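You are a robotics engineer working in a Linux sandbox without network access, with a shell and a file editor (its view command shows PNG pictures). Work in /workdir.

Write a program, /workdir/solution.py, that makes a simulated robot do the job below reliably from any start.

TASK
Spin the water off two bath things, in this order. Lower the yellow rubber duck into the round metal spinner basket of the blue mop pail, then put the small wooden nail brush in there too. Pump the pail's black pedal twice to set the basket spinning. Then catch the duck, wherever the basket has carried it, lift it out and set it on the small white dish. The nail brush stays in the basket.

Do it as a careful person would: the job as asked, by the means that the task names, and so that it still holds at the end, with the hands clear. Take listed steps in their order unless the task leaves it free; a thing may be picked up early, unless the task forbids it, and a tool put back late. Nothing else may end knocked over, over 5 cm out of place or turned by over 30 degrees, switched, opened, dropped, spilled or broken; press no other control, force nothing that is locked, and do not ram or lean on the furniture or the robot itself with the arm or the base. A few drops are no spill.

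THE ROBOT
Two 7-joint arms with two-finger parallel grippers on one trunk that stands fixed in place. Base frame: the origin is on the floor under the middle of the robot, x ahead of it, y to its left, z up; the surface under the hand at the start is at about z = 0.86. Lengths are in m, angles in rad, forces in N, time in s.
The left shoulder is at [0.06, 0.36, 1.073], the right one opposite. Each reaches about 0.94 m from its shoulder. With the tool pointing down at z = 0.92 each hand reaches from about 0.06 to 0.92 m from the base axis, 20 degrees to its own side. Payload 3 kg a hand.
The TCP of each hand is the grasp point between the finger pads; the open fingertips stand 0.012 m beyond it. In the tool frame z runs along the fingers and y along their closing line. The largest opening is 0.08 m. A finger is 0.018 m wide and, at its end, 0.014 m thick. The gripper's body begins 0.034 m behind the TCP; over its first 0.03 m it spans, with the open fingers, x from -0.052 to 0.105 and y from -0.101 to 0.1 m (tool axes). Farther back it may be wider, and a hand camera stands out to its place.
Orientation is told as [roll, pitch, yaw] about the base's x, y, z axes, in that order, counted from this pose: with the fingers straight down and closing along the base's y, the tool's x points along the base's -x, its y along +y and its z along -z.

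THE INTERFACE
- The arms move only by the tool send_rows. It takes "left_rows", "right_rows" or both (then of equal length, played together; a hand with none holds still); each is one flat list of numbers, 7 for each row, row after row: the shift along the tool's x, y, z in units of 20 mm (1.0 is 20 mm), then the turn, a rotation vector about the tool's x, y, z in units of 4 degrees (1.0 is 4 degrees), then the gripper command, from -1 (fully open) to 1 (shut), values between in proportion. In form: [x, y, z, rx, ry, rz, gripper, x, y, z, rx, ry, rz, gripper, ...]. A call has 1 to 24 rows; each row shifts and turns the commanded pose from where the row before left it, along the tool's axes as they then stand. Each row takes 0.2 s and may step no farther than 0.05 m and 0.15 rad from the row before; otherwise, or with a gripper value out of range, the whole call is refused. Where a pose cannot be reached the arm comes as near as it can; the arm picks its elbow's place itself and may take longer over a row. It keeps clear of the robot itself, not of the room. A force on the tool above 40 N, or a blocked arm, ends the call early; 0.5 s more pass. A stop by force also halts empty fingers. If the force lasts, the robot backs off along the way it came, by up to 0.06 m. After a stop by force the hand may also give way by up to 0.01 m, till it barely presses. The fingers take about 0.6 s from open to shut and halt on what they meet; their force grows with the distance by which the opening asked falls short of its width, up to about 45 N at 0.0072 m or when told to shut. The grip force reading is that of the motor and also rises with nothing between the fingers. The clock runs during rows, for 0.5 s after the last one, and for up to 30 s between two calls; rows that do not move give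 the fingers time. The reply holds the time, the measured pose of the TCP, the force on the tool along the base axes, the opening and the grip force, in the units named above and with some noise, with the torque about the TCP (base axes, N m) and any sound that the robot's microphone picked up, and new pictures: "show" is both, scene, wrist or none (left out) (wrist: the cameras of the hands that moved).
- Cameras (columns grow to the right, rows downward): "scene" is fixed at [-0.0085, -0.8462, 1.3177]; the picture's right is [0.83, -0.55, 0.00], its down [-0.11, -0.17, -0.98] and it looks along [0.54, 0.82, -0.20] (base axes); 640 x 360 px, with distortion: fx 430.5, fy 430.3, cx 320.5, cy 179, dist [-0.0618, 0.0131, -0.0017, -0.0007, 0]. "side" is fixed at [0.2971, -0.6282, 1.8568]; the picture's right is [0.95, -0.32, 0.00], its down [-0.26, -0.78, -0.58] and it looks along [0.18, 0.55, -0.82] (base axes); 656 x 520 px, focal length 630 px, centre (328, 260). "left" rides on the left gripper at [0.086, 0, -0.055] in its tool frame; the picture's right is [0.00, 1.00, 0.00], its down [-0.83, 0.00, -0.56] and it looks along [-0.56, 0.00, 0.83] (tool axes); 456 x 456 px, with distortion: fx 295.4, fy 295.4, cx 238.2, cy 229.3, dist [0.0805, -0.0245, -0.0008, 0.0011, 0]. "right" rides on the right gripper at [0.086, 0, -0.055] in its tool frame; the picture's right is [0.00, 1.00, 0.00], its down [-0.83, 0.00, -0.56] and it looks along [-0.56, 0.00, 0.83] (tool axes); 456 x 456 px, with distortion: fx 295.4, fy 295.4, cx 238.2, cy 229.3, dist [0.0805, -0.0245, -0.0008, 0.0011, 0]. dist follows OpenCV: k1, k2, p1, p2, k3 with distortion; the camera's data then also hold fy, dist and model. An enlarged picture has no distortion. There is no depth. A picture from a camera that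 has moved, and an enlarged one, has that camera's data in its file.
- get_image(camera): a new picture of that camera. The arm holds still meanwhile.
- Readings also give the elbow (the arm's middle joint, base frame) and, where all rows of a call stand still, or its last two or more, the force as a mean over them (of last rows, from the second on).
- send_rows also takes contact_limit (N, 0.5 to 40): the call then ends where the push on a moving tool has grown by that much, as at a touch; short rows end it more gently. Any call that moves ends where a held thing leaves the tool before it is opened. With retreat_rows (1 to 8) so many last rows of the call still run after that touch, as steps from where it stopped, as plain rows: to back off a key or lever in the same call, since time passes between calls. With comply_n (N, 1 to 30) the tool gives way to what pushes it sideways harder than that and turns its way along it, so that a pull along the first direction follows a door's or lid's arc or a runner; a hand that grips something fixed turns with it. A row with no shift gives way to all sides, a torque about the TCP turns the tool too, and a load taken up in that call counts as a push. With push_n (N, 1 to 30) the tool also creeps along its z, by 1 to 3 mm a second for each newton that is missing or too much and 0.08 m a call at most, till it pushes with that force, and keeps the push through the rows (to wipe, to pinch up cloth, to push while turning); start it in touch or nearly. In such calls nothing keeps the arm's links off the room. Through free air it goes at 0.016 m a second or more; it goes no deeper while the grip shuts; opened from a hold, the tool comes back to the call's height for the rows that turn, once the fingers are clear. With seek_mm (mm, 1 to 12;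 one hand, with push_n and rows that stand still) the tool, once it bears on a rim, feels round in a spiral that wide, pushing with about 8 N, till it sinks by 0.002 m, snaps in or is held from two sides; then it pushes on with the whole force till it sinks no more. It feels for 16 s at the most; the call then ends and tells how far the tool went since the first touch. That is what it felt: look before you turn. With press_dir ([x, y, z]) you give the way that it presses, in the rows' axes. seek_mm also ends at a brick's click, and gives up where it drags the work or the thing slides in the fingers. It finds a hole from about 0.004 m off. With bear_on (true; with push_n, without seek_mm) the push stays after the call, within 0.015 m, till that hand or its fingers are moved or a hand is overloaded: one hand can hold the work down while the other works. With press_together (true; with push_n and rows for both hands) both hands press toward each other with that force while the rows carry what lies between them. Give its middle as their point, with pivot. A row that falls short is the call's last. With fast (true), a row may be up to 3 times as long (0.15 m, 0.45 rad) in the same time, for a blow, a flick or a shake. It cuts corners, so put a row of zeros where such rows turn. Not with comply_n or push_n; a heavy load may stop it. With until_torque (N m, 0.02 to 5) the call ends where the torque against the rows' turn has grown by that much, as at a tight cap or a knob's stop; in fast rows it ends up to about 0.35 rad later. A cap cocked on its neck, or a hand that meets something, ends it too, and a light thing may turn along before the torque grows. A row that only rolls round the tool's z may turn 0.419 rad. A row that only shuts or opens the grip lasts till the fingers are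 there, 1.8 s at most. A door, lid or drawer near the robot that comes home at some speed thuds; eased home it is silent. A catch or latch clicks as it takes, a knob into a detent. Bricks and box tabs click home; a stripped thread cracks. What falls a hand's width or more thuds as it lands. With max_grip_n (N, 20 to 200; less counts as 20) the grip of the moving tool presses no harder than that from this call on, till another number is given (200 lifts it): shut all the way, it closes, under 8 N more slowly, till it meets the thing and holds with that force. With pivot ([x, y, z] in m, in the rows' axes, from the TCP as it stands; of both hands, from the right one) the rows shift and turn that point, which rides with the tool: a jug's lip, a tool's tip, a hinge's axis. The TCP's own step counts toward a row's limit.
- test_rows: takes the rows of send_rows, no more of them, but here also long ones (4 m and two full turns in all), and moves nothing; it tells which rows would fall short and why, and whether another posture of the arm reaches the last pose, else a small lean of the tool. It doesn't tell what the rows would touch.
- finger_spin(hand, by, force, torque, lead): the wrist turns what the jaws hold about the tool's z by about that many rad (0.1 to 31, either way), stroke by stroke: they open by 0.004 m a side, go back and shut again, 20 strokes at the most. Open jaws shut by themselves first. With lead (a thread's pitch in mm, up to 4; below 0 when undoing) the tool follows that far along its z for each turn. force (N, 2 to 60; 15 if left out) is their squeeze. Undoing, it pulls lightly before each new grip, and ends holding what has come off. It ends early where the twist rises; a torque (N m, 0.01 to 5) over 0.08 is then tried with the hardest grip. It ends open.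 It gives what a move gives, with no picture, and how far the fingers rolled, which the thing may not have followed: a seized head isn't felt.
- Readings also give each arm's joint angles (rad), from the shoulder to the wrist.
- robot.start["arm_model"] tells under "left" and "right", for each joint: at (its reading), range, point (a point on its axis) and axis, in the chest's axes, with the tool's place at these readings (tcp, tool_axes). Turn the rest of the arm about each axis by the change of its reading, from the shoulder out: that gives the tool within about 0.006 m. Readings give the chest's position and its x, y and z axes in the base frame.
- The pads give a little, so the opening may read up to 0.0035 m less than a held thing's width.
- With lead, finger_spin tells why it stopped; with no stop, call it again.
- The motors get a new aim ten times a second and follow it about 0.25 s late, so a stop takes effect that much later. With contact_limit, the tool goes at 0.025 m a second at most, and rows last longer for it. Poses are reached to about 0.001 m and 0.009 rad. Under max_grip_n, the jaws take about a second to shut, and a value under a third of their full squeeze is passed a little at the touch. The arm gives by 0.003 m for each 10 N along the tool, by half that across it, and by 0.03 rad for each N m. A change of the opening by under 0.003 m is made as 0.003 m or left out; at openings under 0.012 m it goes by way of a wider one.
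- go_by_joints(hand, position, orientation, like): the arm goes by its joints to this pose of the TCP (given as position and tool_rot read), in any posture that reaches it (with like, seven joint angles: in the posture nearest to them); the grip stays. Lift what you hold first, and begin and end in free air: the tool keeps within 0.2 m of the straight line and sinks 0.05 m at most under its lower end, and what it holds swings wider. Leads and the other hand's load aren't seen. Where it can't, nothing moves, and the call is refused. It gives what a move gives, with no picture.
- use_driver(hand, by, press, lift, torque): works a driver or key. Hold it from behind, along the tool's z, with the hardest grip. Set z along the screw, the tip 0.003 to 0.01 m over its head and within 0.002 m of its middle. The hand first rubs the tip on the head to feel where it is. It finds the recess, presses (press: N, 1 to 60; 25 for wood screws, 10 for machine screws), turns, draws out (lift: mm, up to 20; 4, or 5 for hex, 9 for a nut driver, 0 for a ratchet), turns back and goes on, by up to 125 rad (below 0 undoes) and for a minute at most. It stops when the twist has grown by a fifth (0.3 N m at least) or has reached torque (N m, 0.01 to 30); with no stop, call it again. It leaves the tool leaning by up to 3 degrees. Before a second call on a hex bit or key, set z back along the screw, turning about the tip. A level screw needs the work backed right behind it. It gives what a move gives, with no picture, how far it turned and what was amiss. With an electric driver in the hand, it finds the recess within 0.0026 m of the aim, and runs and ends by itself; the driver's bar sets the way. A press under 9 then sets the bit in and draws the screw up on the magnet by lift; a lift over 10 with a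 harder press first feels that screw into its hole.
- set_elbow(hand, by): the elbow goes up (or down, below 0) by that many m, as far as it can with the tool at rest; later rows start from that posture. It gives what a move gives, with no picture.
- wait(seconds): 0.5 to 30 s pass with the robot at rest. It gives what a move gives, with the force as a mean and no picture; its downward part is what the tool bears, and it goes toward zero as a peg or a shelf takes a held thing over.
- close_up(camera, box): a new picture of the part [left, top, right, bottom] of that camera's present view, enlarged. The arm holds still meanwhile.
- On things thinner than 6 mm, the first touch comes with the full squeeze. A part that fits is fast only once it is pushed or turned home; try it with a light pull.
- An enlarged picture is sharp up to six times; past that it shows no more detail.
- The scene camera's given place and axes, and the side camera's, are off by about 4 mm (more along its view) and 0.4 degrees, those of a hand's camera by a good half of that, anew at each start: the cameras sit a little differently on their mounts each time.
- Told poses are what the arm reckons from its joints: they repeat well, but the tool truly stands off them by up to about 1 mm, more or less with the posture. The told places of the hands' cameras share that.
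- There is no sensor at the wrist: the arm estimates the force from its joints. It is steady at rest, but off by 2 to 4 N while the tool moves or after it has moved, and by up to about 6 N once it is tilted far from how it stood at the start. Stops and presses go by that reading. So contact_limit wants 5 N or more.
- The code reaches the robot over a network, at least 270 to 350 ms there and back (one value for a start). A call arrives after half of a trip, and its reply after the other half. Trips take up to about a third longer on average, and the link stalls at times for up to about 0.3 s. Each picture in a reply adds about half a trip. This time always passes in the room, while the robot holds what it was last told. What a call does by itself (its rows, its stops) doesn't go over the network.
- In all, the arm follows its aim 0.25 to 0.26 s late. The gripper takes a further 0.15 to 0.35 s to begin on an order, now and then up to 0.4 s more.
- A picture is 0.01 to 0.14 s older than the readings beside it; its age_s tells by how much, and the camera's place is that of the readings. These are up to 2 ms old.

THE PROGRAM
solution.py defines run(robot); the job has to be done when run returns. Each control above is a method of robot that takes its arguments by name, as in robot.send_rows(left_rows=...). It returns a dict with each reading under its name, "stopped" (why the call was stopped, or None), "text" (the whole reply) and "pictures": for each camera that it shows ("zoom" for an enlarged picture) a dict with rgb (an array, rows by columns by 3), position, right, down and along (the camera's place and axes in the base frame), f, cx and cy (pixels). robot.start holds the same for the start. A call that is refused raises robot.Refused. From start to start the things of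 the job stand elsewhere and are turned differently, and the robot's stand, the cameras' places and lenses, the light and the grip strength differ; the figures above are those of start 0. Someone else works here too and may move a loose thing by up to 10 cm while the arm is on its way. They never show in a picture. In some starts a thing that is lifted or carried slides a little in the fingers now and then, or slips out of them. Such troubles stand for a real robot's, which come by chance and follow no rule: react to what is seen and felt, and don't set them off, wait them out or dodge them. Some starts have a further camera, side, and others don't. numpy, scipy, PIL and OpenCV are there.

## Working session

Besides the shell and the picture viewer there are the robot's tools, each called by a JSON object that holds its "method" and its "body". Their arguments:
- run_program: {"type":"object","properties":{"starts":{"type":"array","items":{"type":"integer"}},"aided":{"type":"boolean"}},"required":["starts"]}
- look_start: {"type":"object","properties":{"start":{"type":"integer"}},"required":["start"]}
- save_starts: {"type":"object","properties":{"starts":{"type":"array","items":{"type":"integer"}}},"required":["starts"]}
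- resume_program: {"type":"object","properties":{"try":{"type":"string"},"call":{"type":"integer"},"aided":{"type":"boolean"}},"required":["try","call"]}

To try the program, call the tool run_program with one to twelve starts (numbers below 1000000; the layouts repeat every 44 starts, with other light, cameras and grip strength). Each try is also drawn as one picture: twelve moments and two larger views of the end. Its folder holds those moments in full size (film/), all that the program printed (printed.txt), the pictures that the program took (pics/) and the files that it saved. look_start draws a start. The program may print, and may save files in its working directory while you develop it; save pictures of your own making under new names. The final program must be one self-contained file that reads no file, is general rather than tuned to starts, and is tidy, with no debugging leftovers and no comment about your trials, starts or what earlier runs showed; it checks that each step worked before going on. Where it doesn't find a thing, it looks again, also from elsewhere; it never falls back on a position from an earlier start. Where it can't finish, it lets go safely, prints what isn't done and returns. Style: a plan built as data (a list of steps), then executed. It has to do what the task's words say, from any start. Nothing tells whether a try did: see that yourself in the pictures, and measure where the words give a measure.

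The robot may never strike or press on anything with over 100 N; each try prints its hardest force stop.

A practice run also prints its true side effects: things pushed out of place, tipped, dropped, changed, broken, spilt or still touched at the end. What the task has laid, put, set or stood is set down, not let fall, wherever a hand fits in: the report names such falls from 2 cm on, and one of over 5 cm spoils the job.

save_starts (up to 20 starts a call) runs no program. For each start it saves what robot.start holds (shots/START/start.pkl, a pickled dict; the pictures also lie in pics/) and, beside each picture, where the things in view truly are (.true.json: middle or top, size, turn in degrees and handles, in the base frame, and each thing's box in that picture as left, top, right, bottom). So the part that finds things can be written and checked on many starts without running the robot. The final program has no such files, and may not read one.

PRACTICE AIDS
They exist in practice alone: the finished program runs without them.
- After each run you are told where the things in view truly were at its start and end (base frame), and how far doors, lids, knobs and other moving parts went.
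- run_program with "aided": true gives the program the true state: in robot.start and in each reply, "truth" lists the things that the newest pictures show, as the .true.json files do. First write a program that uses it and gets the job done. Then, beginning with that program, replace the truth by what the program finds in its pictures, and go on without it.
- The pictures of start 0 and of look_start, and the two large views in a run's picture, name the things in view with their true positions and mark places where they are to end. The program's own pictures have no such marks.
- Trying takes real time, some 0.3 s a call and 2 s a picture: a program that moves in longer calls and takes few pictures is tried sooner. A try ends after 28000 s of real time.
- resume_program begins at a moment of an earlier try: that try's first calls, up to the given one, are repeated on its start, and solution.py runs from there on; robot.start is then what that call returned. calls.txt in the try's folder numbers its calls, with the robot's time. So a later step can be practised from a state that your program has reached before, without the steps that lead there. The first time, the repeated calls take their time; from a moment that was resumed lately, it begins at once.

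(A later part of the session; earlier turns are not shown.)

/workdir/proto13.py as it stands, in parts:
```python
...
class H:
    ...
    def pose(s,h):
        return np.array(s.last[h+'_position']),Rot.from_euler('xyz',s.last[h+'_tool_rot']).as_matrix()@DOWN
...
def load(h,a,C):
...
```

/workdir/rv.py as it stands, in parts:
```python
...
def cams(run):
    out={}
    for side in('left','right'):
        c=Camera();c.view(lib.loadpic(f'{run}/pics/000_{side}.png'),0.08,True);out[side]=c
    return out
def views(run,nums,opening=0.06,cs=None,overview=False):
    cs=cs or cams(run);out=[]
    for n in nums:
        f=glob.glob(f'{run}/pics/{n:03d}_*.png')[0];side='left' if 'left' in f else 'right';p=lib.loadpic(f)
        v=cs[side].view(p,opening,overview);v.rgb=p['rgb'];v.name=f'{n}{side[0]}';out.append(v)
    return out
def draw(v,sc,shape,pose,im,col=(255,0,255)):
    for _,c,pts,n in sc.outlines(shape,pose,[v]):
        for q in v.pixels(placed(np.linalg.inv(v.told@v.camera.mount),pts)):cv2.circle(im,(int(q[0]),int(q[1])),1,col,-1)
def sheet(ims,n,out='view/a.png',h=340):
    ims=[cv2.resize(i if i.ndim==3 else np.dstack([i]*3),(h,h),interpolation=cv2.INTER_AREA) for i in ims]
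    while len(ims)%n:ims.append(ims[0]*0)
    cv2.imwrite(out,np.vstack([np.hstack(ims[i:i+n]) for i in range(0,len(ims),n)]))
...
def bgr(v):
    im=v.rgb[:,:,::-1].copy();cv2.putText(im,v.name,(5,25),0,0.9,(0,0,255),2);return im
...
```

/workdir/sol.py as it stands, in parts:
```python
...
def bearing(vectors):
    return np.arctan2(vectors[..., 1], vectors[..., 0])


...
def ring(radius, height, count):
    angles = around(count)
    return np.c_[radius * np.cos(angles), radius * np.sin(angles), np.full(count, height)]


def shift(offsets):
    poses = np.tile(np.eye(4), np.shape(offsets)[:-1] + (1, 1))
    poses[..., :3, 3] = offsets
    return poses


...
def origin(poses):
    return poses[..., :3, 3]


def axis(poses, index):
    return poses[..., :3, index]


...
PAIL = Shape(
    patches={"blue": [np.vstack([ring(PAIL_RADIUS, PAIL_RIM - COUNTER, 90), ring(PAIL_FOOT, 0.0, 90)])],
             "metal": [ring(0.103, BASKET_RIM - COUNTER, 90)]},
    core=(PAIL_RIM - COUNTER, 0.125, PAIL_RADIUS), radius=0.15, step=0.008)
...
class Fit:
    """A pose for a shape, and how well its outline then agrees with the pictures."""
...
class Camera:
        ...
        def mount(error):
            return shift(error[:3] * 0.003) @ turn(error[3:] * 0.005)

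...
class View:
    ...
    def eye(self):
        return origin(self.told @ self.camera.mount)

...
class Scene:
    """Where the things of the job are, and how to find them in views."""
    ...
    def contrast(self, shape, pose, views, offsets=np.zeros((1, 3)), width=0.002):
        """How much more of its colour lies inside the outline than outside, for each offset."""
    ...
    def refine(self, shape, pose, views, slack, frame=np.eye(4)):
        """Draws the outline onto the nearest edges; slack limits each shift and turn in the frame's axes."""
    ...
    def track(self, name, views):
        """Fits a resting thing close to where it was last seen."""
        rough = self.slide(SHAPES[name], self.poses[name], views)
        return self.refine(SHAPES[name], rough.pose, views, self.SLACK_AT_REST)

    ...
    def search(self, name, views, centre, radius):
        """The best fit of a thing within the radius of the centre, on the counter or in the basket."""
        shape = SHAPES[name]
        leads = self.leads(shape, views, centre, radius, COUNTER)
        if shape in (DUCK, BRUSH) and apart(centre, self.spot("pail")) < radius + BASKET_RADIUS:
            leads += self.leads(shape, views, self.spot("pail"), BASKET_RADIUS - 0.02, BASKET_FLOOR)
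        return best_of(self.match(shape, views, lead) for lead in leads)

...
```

```bash
cd /workdir && cat > t18.py <<'EOF'
import rv,lib,time
from sol import *
run='runs/018_start0'
cs=rv.cams(run)
ov=[2,4,6,8,9,11,13,15,21,23,47,49,52,54,72,73,75,76,81,82,85,86,88,89,90,93,94,96,97,99,101,102,114,115,116,117,120,141,142,144,145,146,148,149,150]
V=dict(zip(ov,rv.views(run,ov,0.07,cs,True)))
for n in (38,45,46,61,64,66,127,128,130):V[n]=rv.views(run,[n],0.05,cs,False)[0]
for s in cs:print(s,origin(cs[s].mount).round(4),Rotation.from_matrix(cs[s].mount[:3,:3]).as_rotvec().round(4))
P=np.array([0.530,-0.200,0.86])
for n in sorted(V):
    if not(38<=n<=49 or 61<=n<=130 or n>=146) or n in(101,102):continue
    sc=Scene();sc.poses['pail']=shift(P+[0.004,0.004,0]);v=V[n]
    f=sc.track('pail',[v]);out=f'{v.name} pail {f.score:.2f} {((origin(f.pose)-P)*1e3)[:2].round(1)}'
    sc.poses['pail']=shift(P)
    if n>=72:
        D=(0.4915,-0.2335) if n<110 else (0.521,-0.144);B=(0.5545,-0.194) if n<110 else (0.458,-0.221)
        if n<130:
            f=sc.search('duck',[v],P,0.1);out+=f' duck {f.score:.2f} {((origin(f.pose)[:2]-D)*1e3).round(1)}' if f.pose is not None else ' duck none'
            if f.likely:sc.poses['duck']=f.pose
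        f=sc.search('brush',[v],P,0.1);out+=f' brush {f.score:.2f} {((origin(f.pose)[:2]-B)*1e3).round(1)} yaw {np.degrees(bearing(axis(f.pose,0)))%180:.0f} up {f.pose[2,2]:.1f}' if f.pose is not None else ' brush none'
    print(out,flush=True)
EOF
python3 t18.py
```

```text
left [-0.0021  0.0023 -0.0001] [0.0033 0.0035 0.0011]
right [ 0.0009 -0.0007 -0.0003] [ 0.003   0.0026 -0.0019]
38l pail 0.00 [42.7 43.1]
45l pail 0.67 [-0.8 -1.5]
46l pail 0.81 [0.1 0.1]
47l pail 0.65 [-1.2  2.5]
49l pail 0.73 [-0.2  2.3]
61l pail 0.00 [-12.  -4.]
64l pail 0.36 [5.7 3.1]
66l pail -0.00 [-12.  -4.]
72l pail 0.61 [ 0.6 -3. ] duck none brush none
73l pail 0.42 [ 4.9 -4.1] duck none brush none
75l pail 0.45 [-6.4 -3.2] duck none brush none
76l pail 0.41 [-5.1  3.1] duck none brush none
81r pail 0.87 [-1.8  0.8] duck none brush none
82r pail 0.61 [-2.2  1.7] duck none brush none
85r pail 0.82 [-1.8  0.2] duck none brush none
86r pail 0.63 [-3.1 -1.9] duck none brush none
88r pail 0.65 [-1.5  2. ] duck none brush none
89r pail 0.83 [-2.1 -0.2] duck none brush none
90r pail 0.72 [-1.9  0.1] duck none brush none
93r pail 0.58 [-3.2 -1.7] duck none brush none
94r pail 0.80 [-1.7 -0.4] duck none brush none
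96r pail 0.82 [-2. -0.] duck none brush none
97r pail 0.53 [-2.9 -1.5] duck none brush none
99r pail 0.72 [-1.9 -2.2] duck none brush none
114r pail 0.64 [-2.2 -0.8] duck none brush none
115r pail 0.63 [-3.2 -0.7] duck none brush none
116r pail 0.63 [-3.2 -0.8] duck none brush none
117r pail 0.56 [-2.9 -0.2] duck none brush none
120r pail 0.49 [-2.9  0.1] duck none brush none
127l pail 0.58 [-3.5  0.4] duck none brush none
128l pail 0.34 [-10.2  -0.4] duck none brush none
130l pail 0.42 [-1.8  0.6] brush none
146l pail 0.27 [-0.2 -3.2] brush none
148l pail 0.42 [-4.  -5.5] brush none
149l pail 0.41 [-6.4 -4.1] brush none
150l pail 0.37 [-5.7  3.3] brush none
```

```bash
cd /workdir && sed -i "s/sc=Scene();/sc=Scene();sc.counter.edge=0.39;/" t18.py && python3 t18.py | tail -32 && python3 rv.py runs/018_start0 blue,metal 73 75 149 150 81 86
```

```text
49l pail 0.73 [-0.2  2.3]
61l pail 0.00 [-12.  -4.]
64l pail 0.36 [5.7 3.1]
66l pail -0.00 [-12.  -4.]
72l pail 0.61 [ 0.6 -3. ] duck 0.27 [7.1 2.6] brush 0.40 [11.8  0.7] yaw 0 up -1.0
73l pail 0.42 [ 4.9 -4.1] duck 0.54 [-0.6 -3.4] brush 0.35 [  1.7 -11.6] yaw 2 up -1.0
75l pail 0.45 [-6.4 -3.2] duck 0.39 [-0.6 -1.9] brush 0.30 [ 0.9 -1.8] yaw 3 up 1.0
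76l pail 0.41 [-5.1  3.1] duck 0.40 [-0.5  0.2] brush 0.35 [2.5 5.5] yaw 2 up -1.0
81r pail 0.87 [-1.8  0.8] duck 0.46 [1.5 0.3] brush 0.50 [-1.7  0.1] yaw 179 up 1.0
82r pail 0.61 [-2.2  1.7] duck 0.48 [-0.4 -0.9] brush 0.35 [-0.6 -1.8] yaw 1 up 1.0
85r pail 0.82 [-1.8  0.2] duck 0.40 [-0.6 -1.4] brush 0.26 [-0.5 -1.4] yaw 2 up 1.0
86r pail 0.63 [-3.1 -1.9] duck 0.47 [-0.4  0.7] brush 0.35 [-1.1  6.1] yaw 2 up -1.0
88r pail 0.65 [-1.5  2. ] duck none brush 0.33 [ -9.6 -10.5] yaw 179 up -1.0
89r pail 0.83 [-2.1 -0.2] duck 0.54 [ 0.4 -0.1] brush 0.62 [-1.7 -0.2] yaw 0 up 1.0
90r pail 0.72 [-1.9  0.1] duck 0.52 [-0.7 -1.2] brush 0.43 [-0.9 -1.6] yaw 1 up 1.0
93r pail 0.58 [-3.2 -1.7] duck 0.50 [-0.7  0.4] brush 0.43 [-0.7  5. ] yaw 3 up -1.0
94r pail 0.80 [-1.7 -0.4] duck 0.43 [-0.8 -0.9] brush 0.31 [-1.6 -2.4] yaw 1 up -1.0
96r pail 0.82 [-2. -0.] duck 0.55 [0.8 0.1] brush 0.65 [-1.9 -0.1] yaw 0 up 1.0
97r pail 0.53 [-2.9 -1.5] duck 0.19 [-22.9  20.2] brush none
99r pail 0.72 [-1.9 -2.2] duck 0.31 [-8.1 40.9] brush 0.30 [-11.  -18.4] yaw 180 up -1.0
114r pail 0.64 [-2.2 -0.8] duck 0.45 [-1.4 -0.2] brush 0.36 [-10.3   0.9] yaw 106 up 0.0
115r pail 0.63 [-3.2 -0.7] duck 0.54 [-1.3 -0.4] brush 0.53 [0.8 2.1] yaw 108 up -1.0
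116r pail 0.63 [-3.2 -0.8] duck 0.53 [-1.1 -0.5] brush 0.50 [0.9 1.4] yaw 108 up -1.0
117r pail 0.56 [-2.9 -0.2] duck 0.50 [ 0.3 -1.3] brush 0.46 [ 1.7 -3.3] yaw 107 up -1.0
120r pail 0.49 [-2.9  0.1] duck 0.32 [-0.3 -2.6] brush 0.33 [-11.1  -4.4] yaw 107 up 0.0
127l pail 0.58 [-3.5  0.4] duck 0.41 [ 0.4 -2.8] brush 0.25 [ 2.8 -6.8] yaw 94 up -0.0
128l pail 0.34 [-10.2  -0.4] duck 0.33 [ 0.  -3.7] brush none
130l pail 0.42 [-1.8  0.6] brush 0.15 [-18.   25.7] yaw 175 up -0.0
146l pail 0.27 [-0.2 -3.2] brush 0.35 [3.9 4.9] yaw 108 up -1.0
148l pail 0.42 [-4.  -5.5] brush 0.37 [ -1.3 -13.4] yaw 110 up -1.0
149l pail 0.41 [-6.4 -4.1] brush 0.28 [ 3.4 -0.7] yaw 102 up -0.0
150l pail 0.37 [-5.7  3.3] brush 0.34 [-8.4  0.3] yaw 103 up 0.0
```

View /workdir/view/a.png

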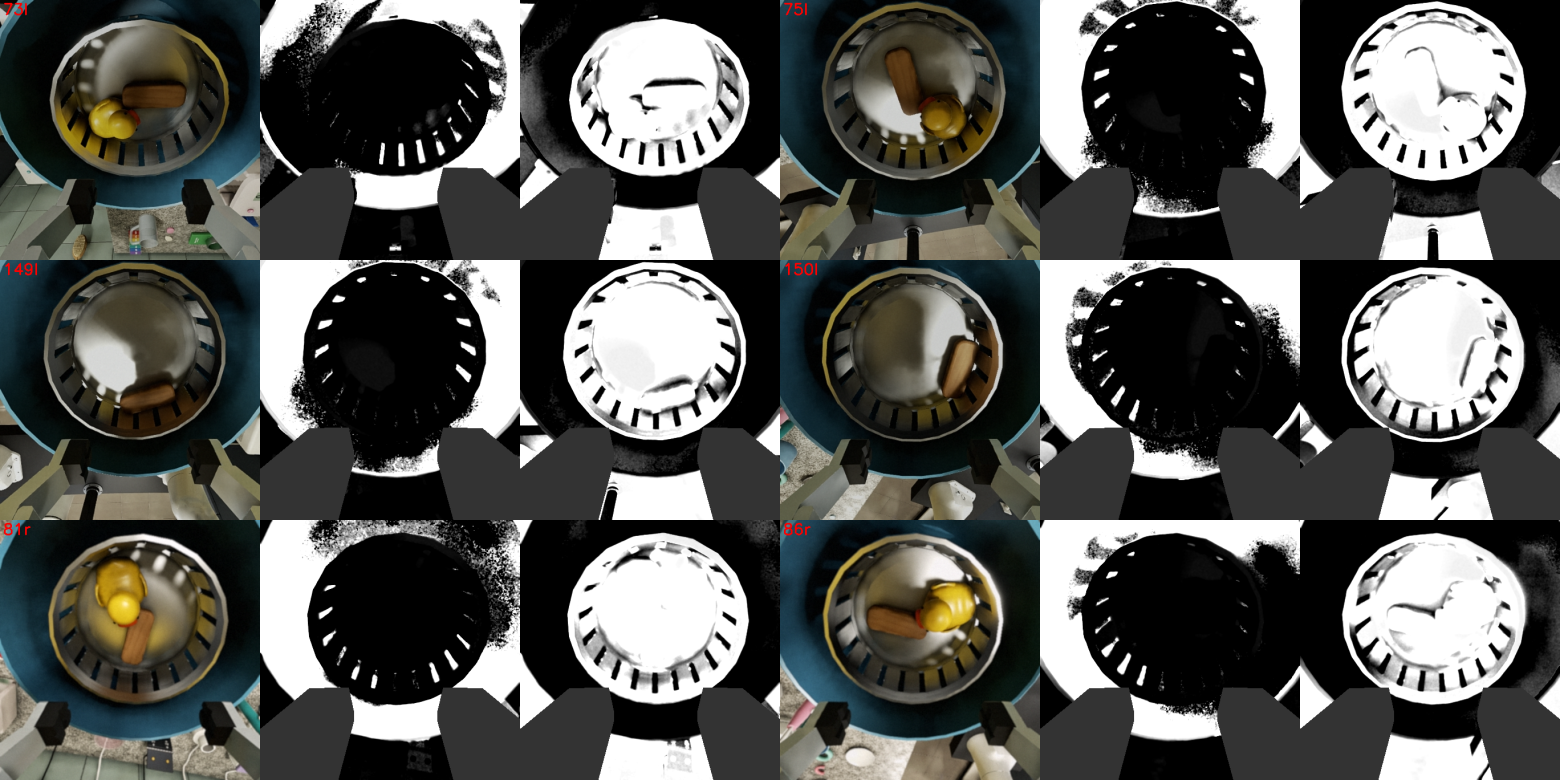

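```bash
cd /workdir && cat > t19.py <<'EOF'
import rv,lib,time
from sol import *
run='runs/018_start0'
cs=rv.cams(run)
ov=[2,4,6,8,9,11,13,15,21,23,47,49,52,54,72,73,75,76,81,82,85,86]
V=dict(zip(ov,rv.views(run,ov,0.07,cs,True)))
P=np.array([0.530,-0.200,0.86]);sc=Scene();ims=[]
for n in (47,49,73,75,76,81):
    v=V[n];im=rv.bgr(v);rv.draw(v,sc,PAIL,shift(P),im)
    sc.poses['pail']=shift(P+[0.004,0.004,0]);f=sc.track('pail',[v]);rv.draw(v,sc,PAIL,f.pose,im,(0,255,0))
    print(n,f.score,(origin(f.pose)-P).round(4),sc.contrast(PAIL,shift(P),[v]),sc.refine(PAIL,shift(P),[v],sc.SLACK_AT_REST).pose[:3,3]-P)
    ims.append(im)
rv.sheet(ims,3,h=520)
EOF
python3 t19.py
```

```text
47 0.6458301544189453 [-0.0012  0.0024  0.    ] [0.62533362] [-7.31302877e-04  2.18582282e-03 -1.00112459e-07]
49 0.7393804410608803 [-0.001   0.0021  0.    ] [0.69551259] [-7.25915602e-04  2.04025163e-03  2.50123046e-08]
73 0.424777356783549 [ 0.0049 -0.0041  0.    ] [0.37065389] [-1.41400968e-03 -1.34081201e-03  1.05911225e-05]
75 0.4522464522000017 [-0.0065 -0.0033  0.    ] [0.35430766] [-3.77247872e-03  1.43843208e-03  6.48917136e-06]
76 0.40816989438287143 [-0.0052  0.0032  0.    ] [0.28866902] [-1.52443530e-03  1.22338582e-03  1.03452872e-05]
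81 0.625491476466513 [-0.0007  0.0029  0.    ] [0.62082234] [4.31865282e-05 1.18031228e-03 8.62481873e-06]
```

View /workdir/view/a.png

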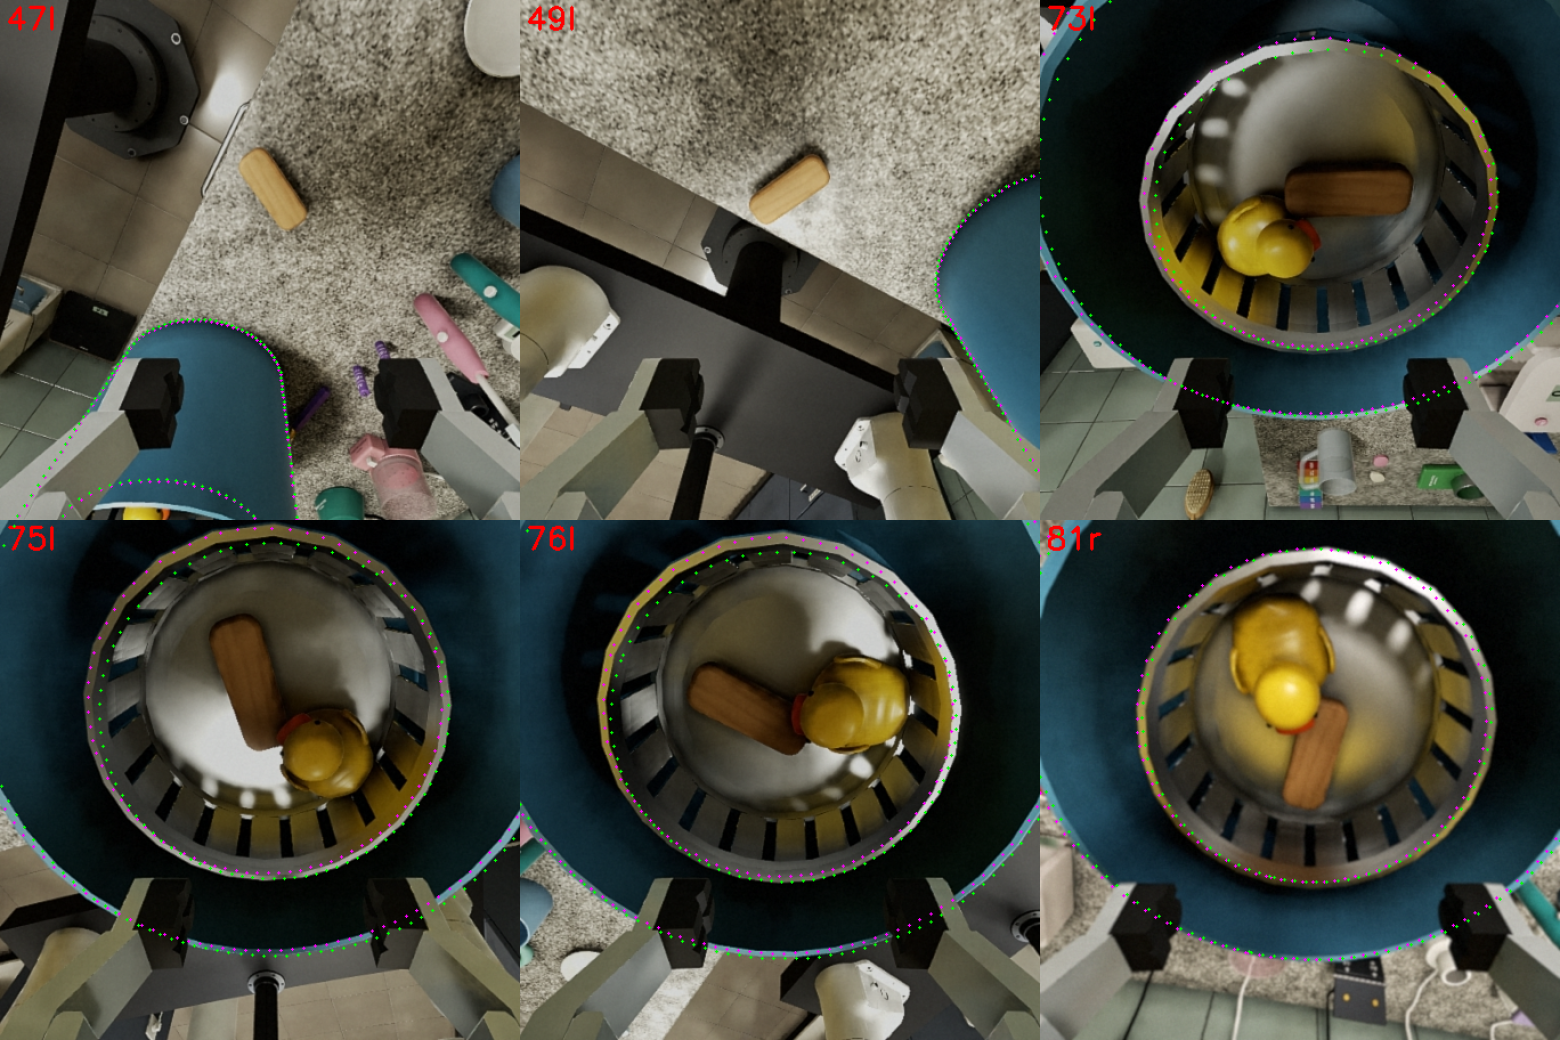

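```bash
cd /workdir && cat > t19.py <<'EOF'
import rv,lib,time
from sol import *
run='runs/018_start0'
cs=rv.cams(run)
ov=[2,4,6,8,9,11,13,15,21,23,47,49,52,54,81,82,85,86]
V=dict(zip(ov,rv.views(run,ov,0.07,cs,True)))
ov=[45,46,64,72,73,75,76,89,90,93,114,117,127,146,148,149,150];V.update(zip(ov,rv.views(run,ov,0.07,cs,False)))
P=np.array([0.530,-0.200,0.86]);sc=Scene();ims=[]
for n in [2,4,81,82,85,86]+ov:
    v=V[n];f=Fit(0,shift(P))
    for _ in range(3):f=sc.refine(PAIL,f.pose,[v],np.array([.01,.01,.01,1e-3,1e-3,0.2]))
    print(v.name,'%.2f'%f.score,((origin(f.pose)-P)*1e3).round(1),'eye',v.eye.round(3))
EOF
python3 t19.py; python3 - <<'EOF'
import pickle,numpy as np
d=pickle.load(open('/workdir/shots/0/start.pkl','rb'))
for s in('left','right'):
    m=d['arm_model'][s]
    for k,v in m.items():print(s,k,np.round(v,3).tolist() if not isinstance(v,str) else v)
EOF
```

```text
2l 0.61 [-0.9  0.2  2.3] eye [ 0.428 -0.145  1.242]
4l 0.82 [ 0.1 -0.9  4.2] eye [ 0.603 -0.197  1.254]
81r 0.81 [-1.   2.3  5.3] eye [ 0.453 -0.22   1.258]
82r 0.66 [1.  0.2 6.3] eye [ 0.516 -0.129  1.257]
85r 0.78 [-1.9 -2.6  6.3] eye [ 0.603 -0.187  1.258]
86r 0.73 [-3.8 -0.8  6.2] eye [ 0.543 -0.278  1.258]
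45l 0.84 [-0.1 -0.7  4. ] eye [ 0.605 -0.203  1.256]
46l 0.84 [-0.   1.   2.6] eye [ 0.527 -0.087  1.244]
64l 0.50 [ 1.6 -0.7  3.5] eye [ 0.462 -0.219  1.233]
72l 0.89 [-1.7 -0.1  4.9] eye [ 0.416 -0.201  1.247]
73l 0.83 [0.1 0.8 5.9] eye [ 0.526 -0.087  1.246]
75l 0.80 [-0.1 -1.   6.9] eye [ 0.598 -0.221  1.259]
76l 0.80 [-0.1 -1.5  7.2] eye [ 0.559 -0.268  1.26 ]
89r 0.78 [-1.4  2.1  5.6] eye [ 0.448 -0.214  1.257]
90r 0.70 [ 0.8 -0.3  6.2] eye [ 0.507 -0.125  1.258]
93r 0.72 [-3.9 -0.8  6.4] eye [ 0.548 -0.276  1.257]
114r 0.68 [-4.7 -1.8  7. ] eye [ 0.578 -0.257  1.257]
117r 0.64 [-0.2  0.6  6.3] eye [ 0.477 -0.145  1.258]
127l 0.63 [-2.1  0.   3.8] eye [ 0.509 -0.105  1.186]
146l 0.58 [-2.  -1.2  5.6] eye [ 0.41  -0.231  1.248]
148l 0.71 [-1.   0.4  5.5] eye [ 0.494 -0.091  1.246]
149l 0.82 [-0.8 -1.2  6.8] eye [ 0.599 -0.201  1.261]
150l 0.81 [-0.6 -1.5  6.9] eye [ 0.563 -0.266  1.26 ]
left at [0.339, -0.077, 0.142, 1.43, 0.012, 1.788, 0.483]
left range [[-2.862, 2.862], [-1.728, 1.728], [-2.862, 2.862], [0.105, 3.037], [-2.862, 2.862], [-0.576, 3.124], [-3.648, 2.077]]
left point [[0.06, 0.36, 0.0], [0.06, 0.36, 0.0], [0.037, 0.368, 0.315], [0.11, 0.33, 0.321], [0.426, 0.163, 0.485], [0.426, 0.163, 0.485], [0.504, 0.122, 0.378]]
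left axis [[0.0, 0.0, -1.0], [0.332, 0.943, 0.0], [0.072, -0.026, -0.997], [0.462, 0.887, 0.011], [-0.865, 0.454, -0.215], [0.465, 0.886, -0.001], [0.0, 0.001, 1.0]]Traceback (most recent call last):
  File "<stdin>", line 5, in <module>
    return _wrapfunc(a, 'round', decimals=decimals, out=out)
    return _wrapit(obj, method, *args, **kwds)
    result = getattr(arr, method)(*args, **kwds)
numpy._core._exceptions._UFuncOutputCastingError: Cannot cast ufunc 'multiply' output from dtype('float64') to dtype('bool') with casting rule 'same_kind'
```

```bash
cd /workdir && cat > t19.py <<'EOF'
import rv,lib,time
from sol import *
run='runs/018_start0'
cs=rv.cams(run)
ov=[2,4,6,8,9,11,13,15,21,23,47,49,52,54,81,82,85,86]
V=dict(zip(ov,rv.views(run,ov,0.07,cs,True)))
ov=[45,46,64,72,73,75,76,89,90,93,114,117,127,146,148,149,150];V.update(zip(ov,rv.views(run,ov,0.07,cs,False)))
P=np.array([0.530,-0.200,0.86]);sc=Scene();ims=[]
import dataclasses
for n in [2,4,45,46,81,82,85,86,72,73,75,76]:
    v=V[n];out=v.name
    for rm in (0.103,0.105,0.107,0.109):
        sh=dataclasses.replace(PAIL,patches={'metal':[ring(rm,0.205,90)]})
        f=sc.refine(sh,shift(P),[v],sc.SLACK_AT_REST);f=sc.refine(sh,f.pose,[v],sc.SLACK_AT_REST)
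        out+=' | %.2f %s'%(sc.contrast(sh,f.pose,[v],width=0.001)[0],((origin(f.pose)-P)*1e3).round(1)[:2])
    print(out)
EOF
python3 t19.py
```

```text
2l | 0.34 [-0.3 -0.1] | 0.54 [ 1.2 -1.2] | 0.72 [ 2.5 -2. ] | 0.56 [ 4.9 -3.2]
4l | 0.55 [-2.  -0.3] | 0.87 [-2.1 -0.9] | 0.88 [-2.2 -0.9] | 0.55 [ 0.4 -0.3]
45l | 0.65 [-0.3 -0.8] | 0.88 [-2.1 -0.6] | 0.87 [-2.7 -0.5] | 0.54 [-0.1  1.1]
46l | 0.78 [-0.  -0.1] | 0.85 [-0.1 -1.5] | 0.78 [ 0.  -2.8] | 0.60 [-0.2 -4.9]
81r | 0.54 [-0.3  0.7] | 0.88 [1.  2.8] | 0.88 [1.9 3. ] | 0.78 [3.4 3.2]
82r | 0.34 [ 1.7 -1.2] | 0.79 [ 2.3 -3.1] | 0.81 [ 1.6 -2.8] | 0.75 [ 0.2 -1.5]
85r | 0.43 [-1. -3.] | 0.88 [-3.9 -3.3] | 0.89 [-5.1 -3.2] | 0.88 [-6.  -3.1]
86r | 0.48 [0.1 1.8] | 0.79 [-3.8  1.9] | 0.84 [-4.4  2.3] | 0.83 [-5.1  1.9]
72l | 0.44 [-0.5  0.9] | 0.82 [ 1.4 -0.2] | 0.88 [ 2.5 -0.4] | 0.78 [ 3.8 -0.3]
73l | 0.36 [-0.9 -0. ] | 0.79 [ 0.1 -2.4] | 0.85 [ 0.2 -3.7] | 0.80 [ 0.2 -4.8]
75l | 0.33 [0.7 1.6] | 0.67 [-2.9 -0.2] | 0.87 [-3.1 -0.1] | 0.86 [-2.9 -0.1]
76l | 0.34 [ 2.1 -0.9] | 0.75 [-0.9  0.8] | 0.85 [-1.5  1.4] | 0.85 [-1.5  1.2]
```

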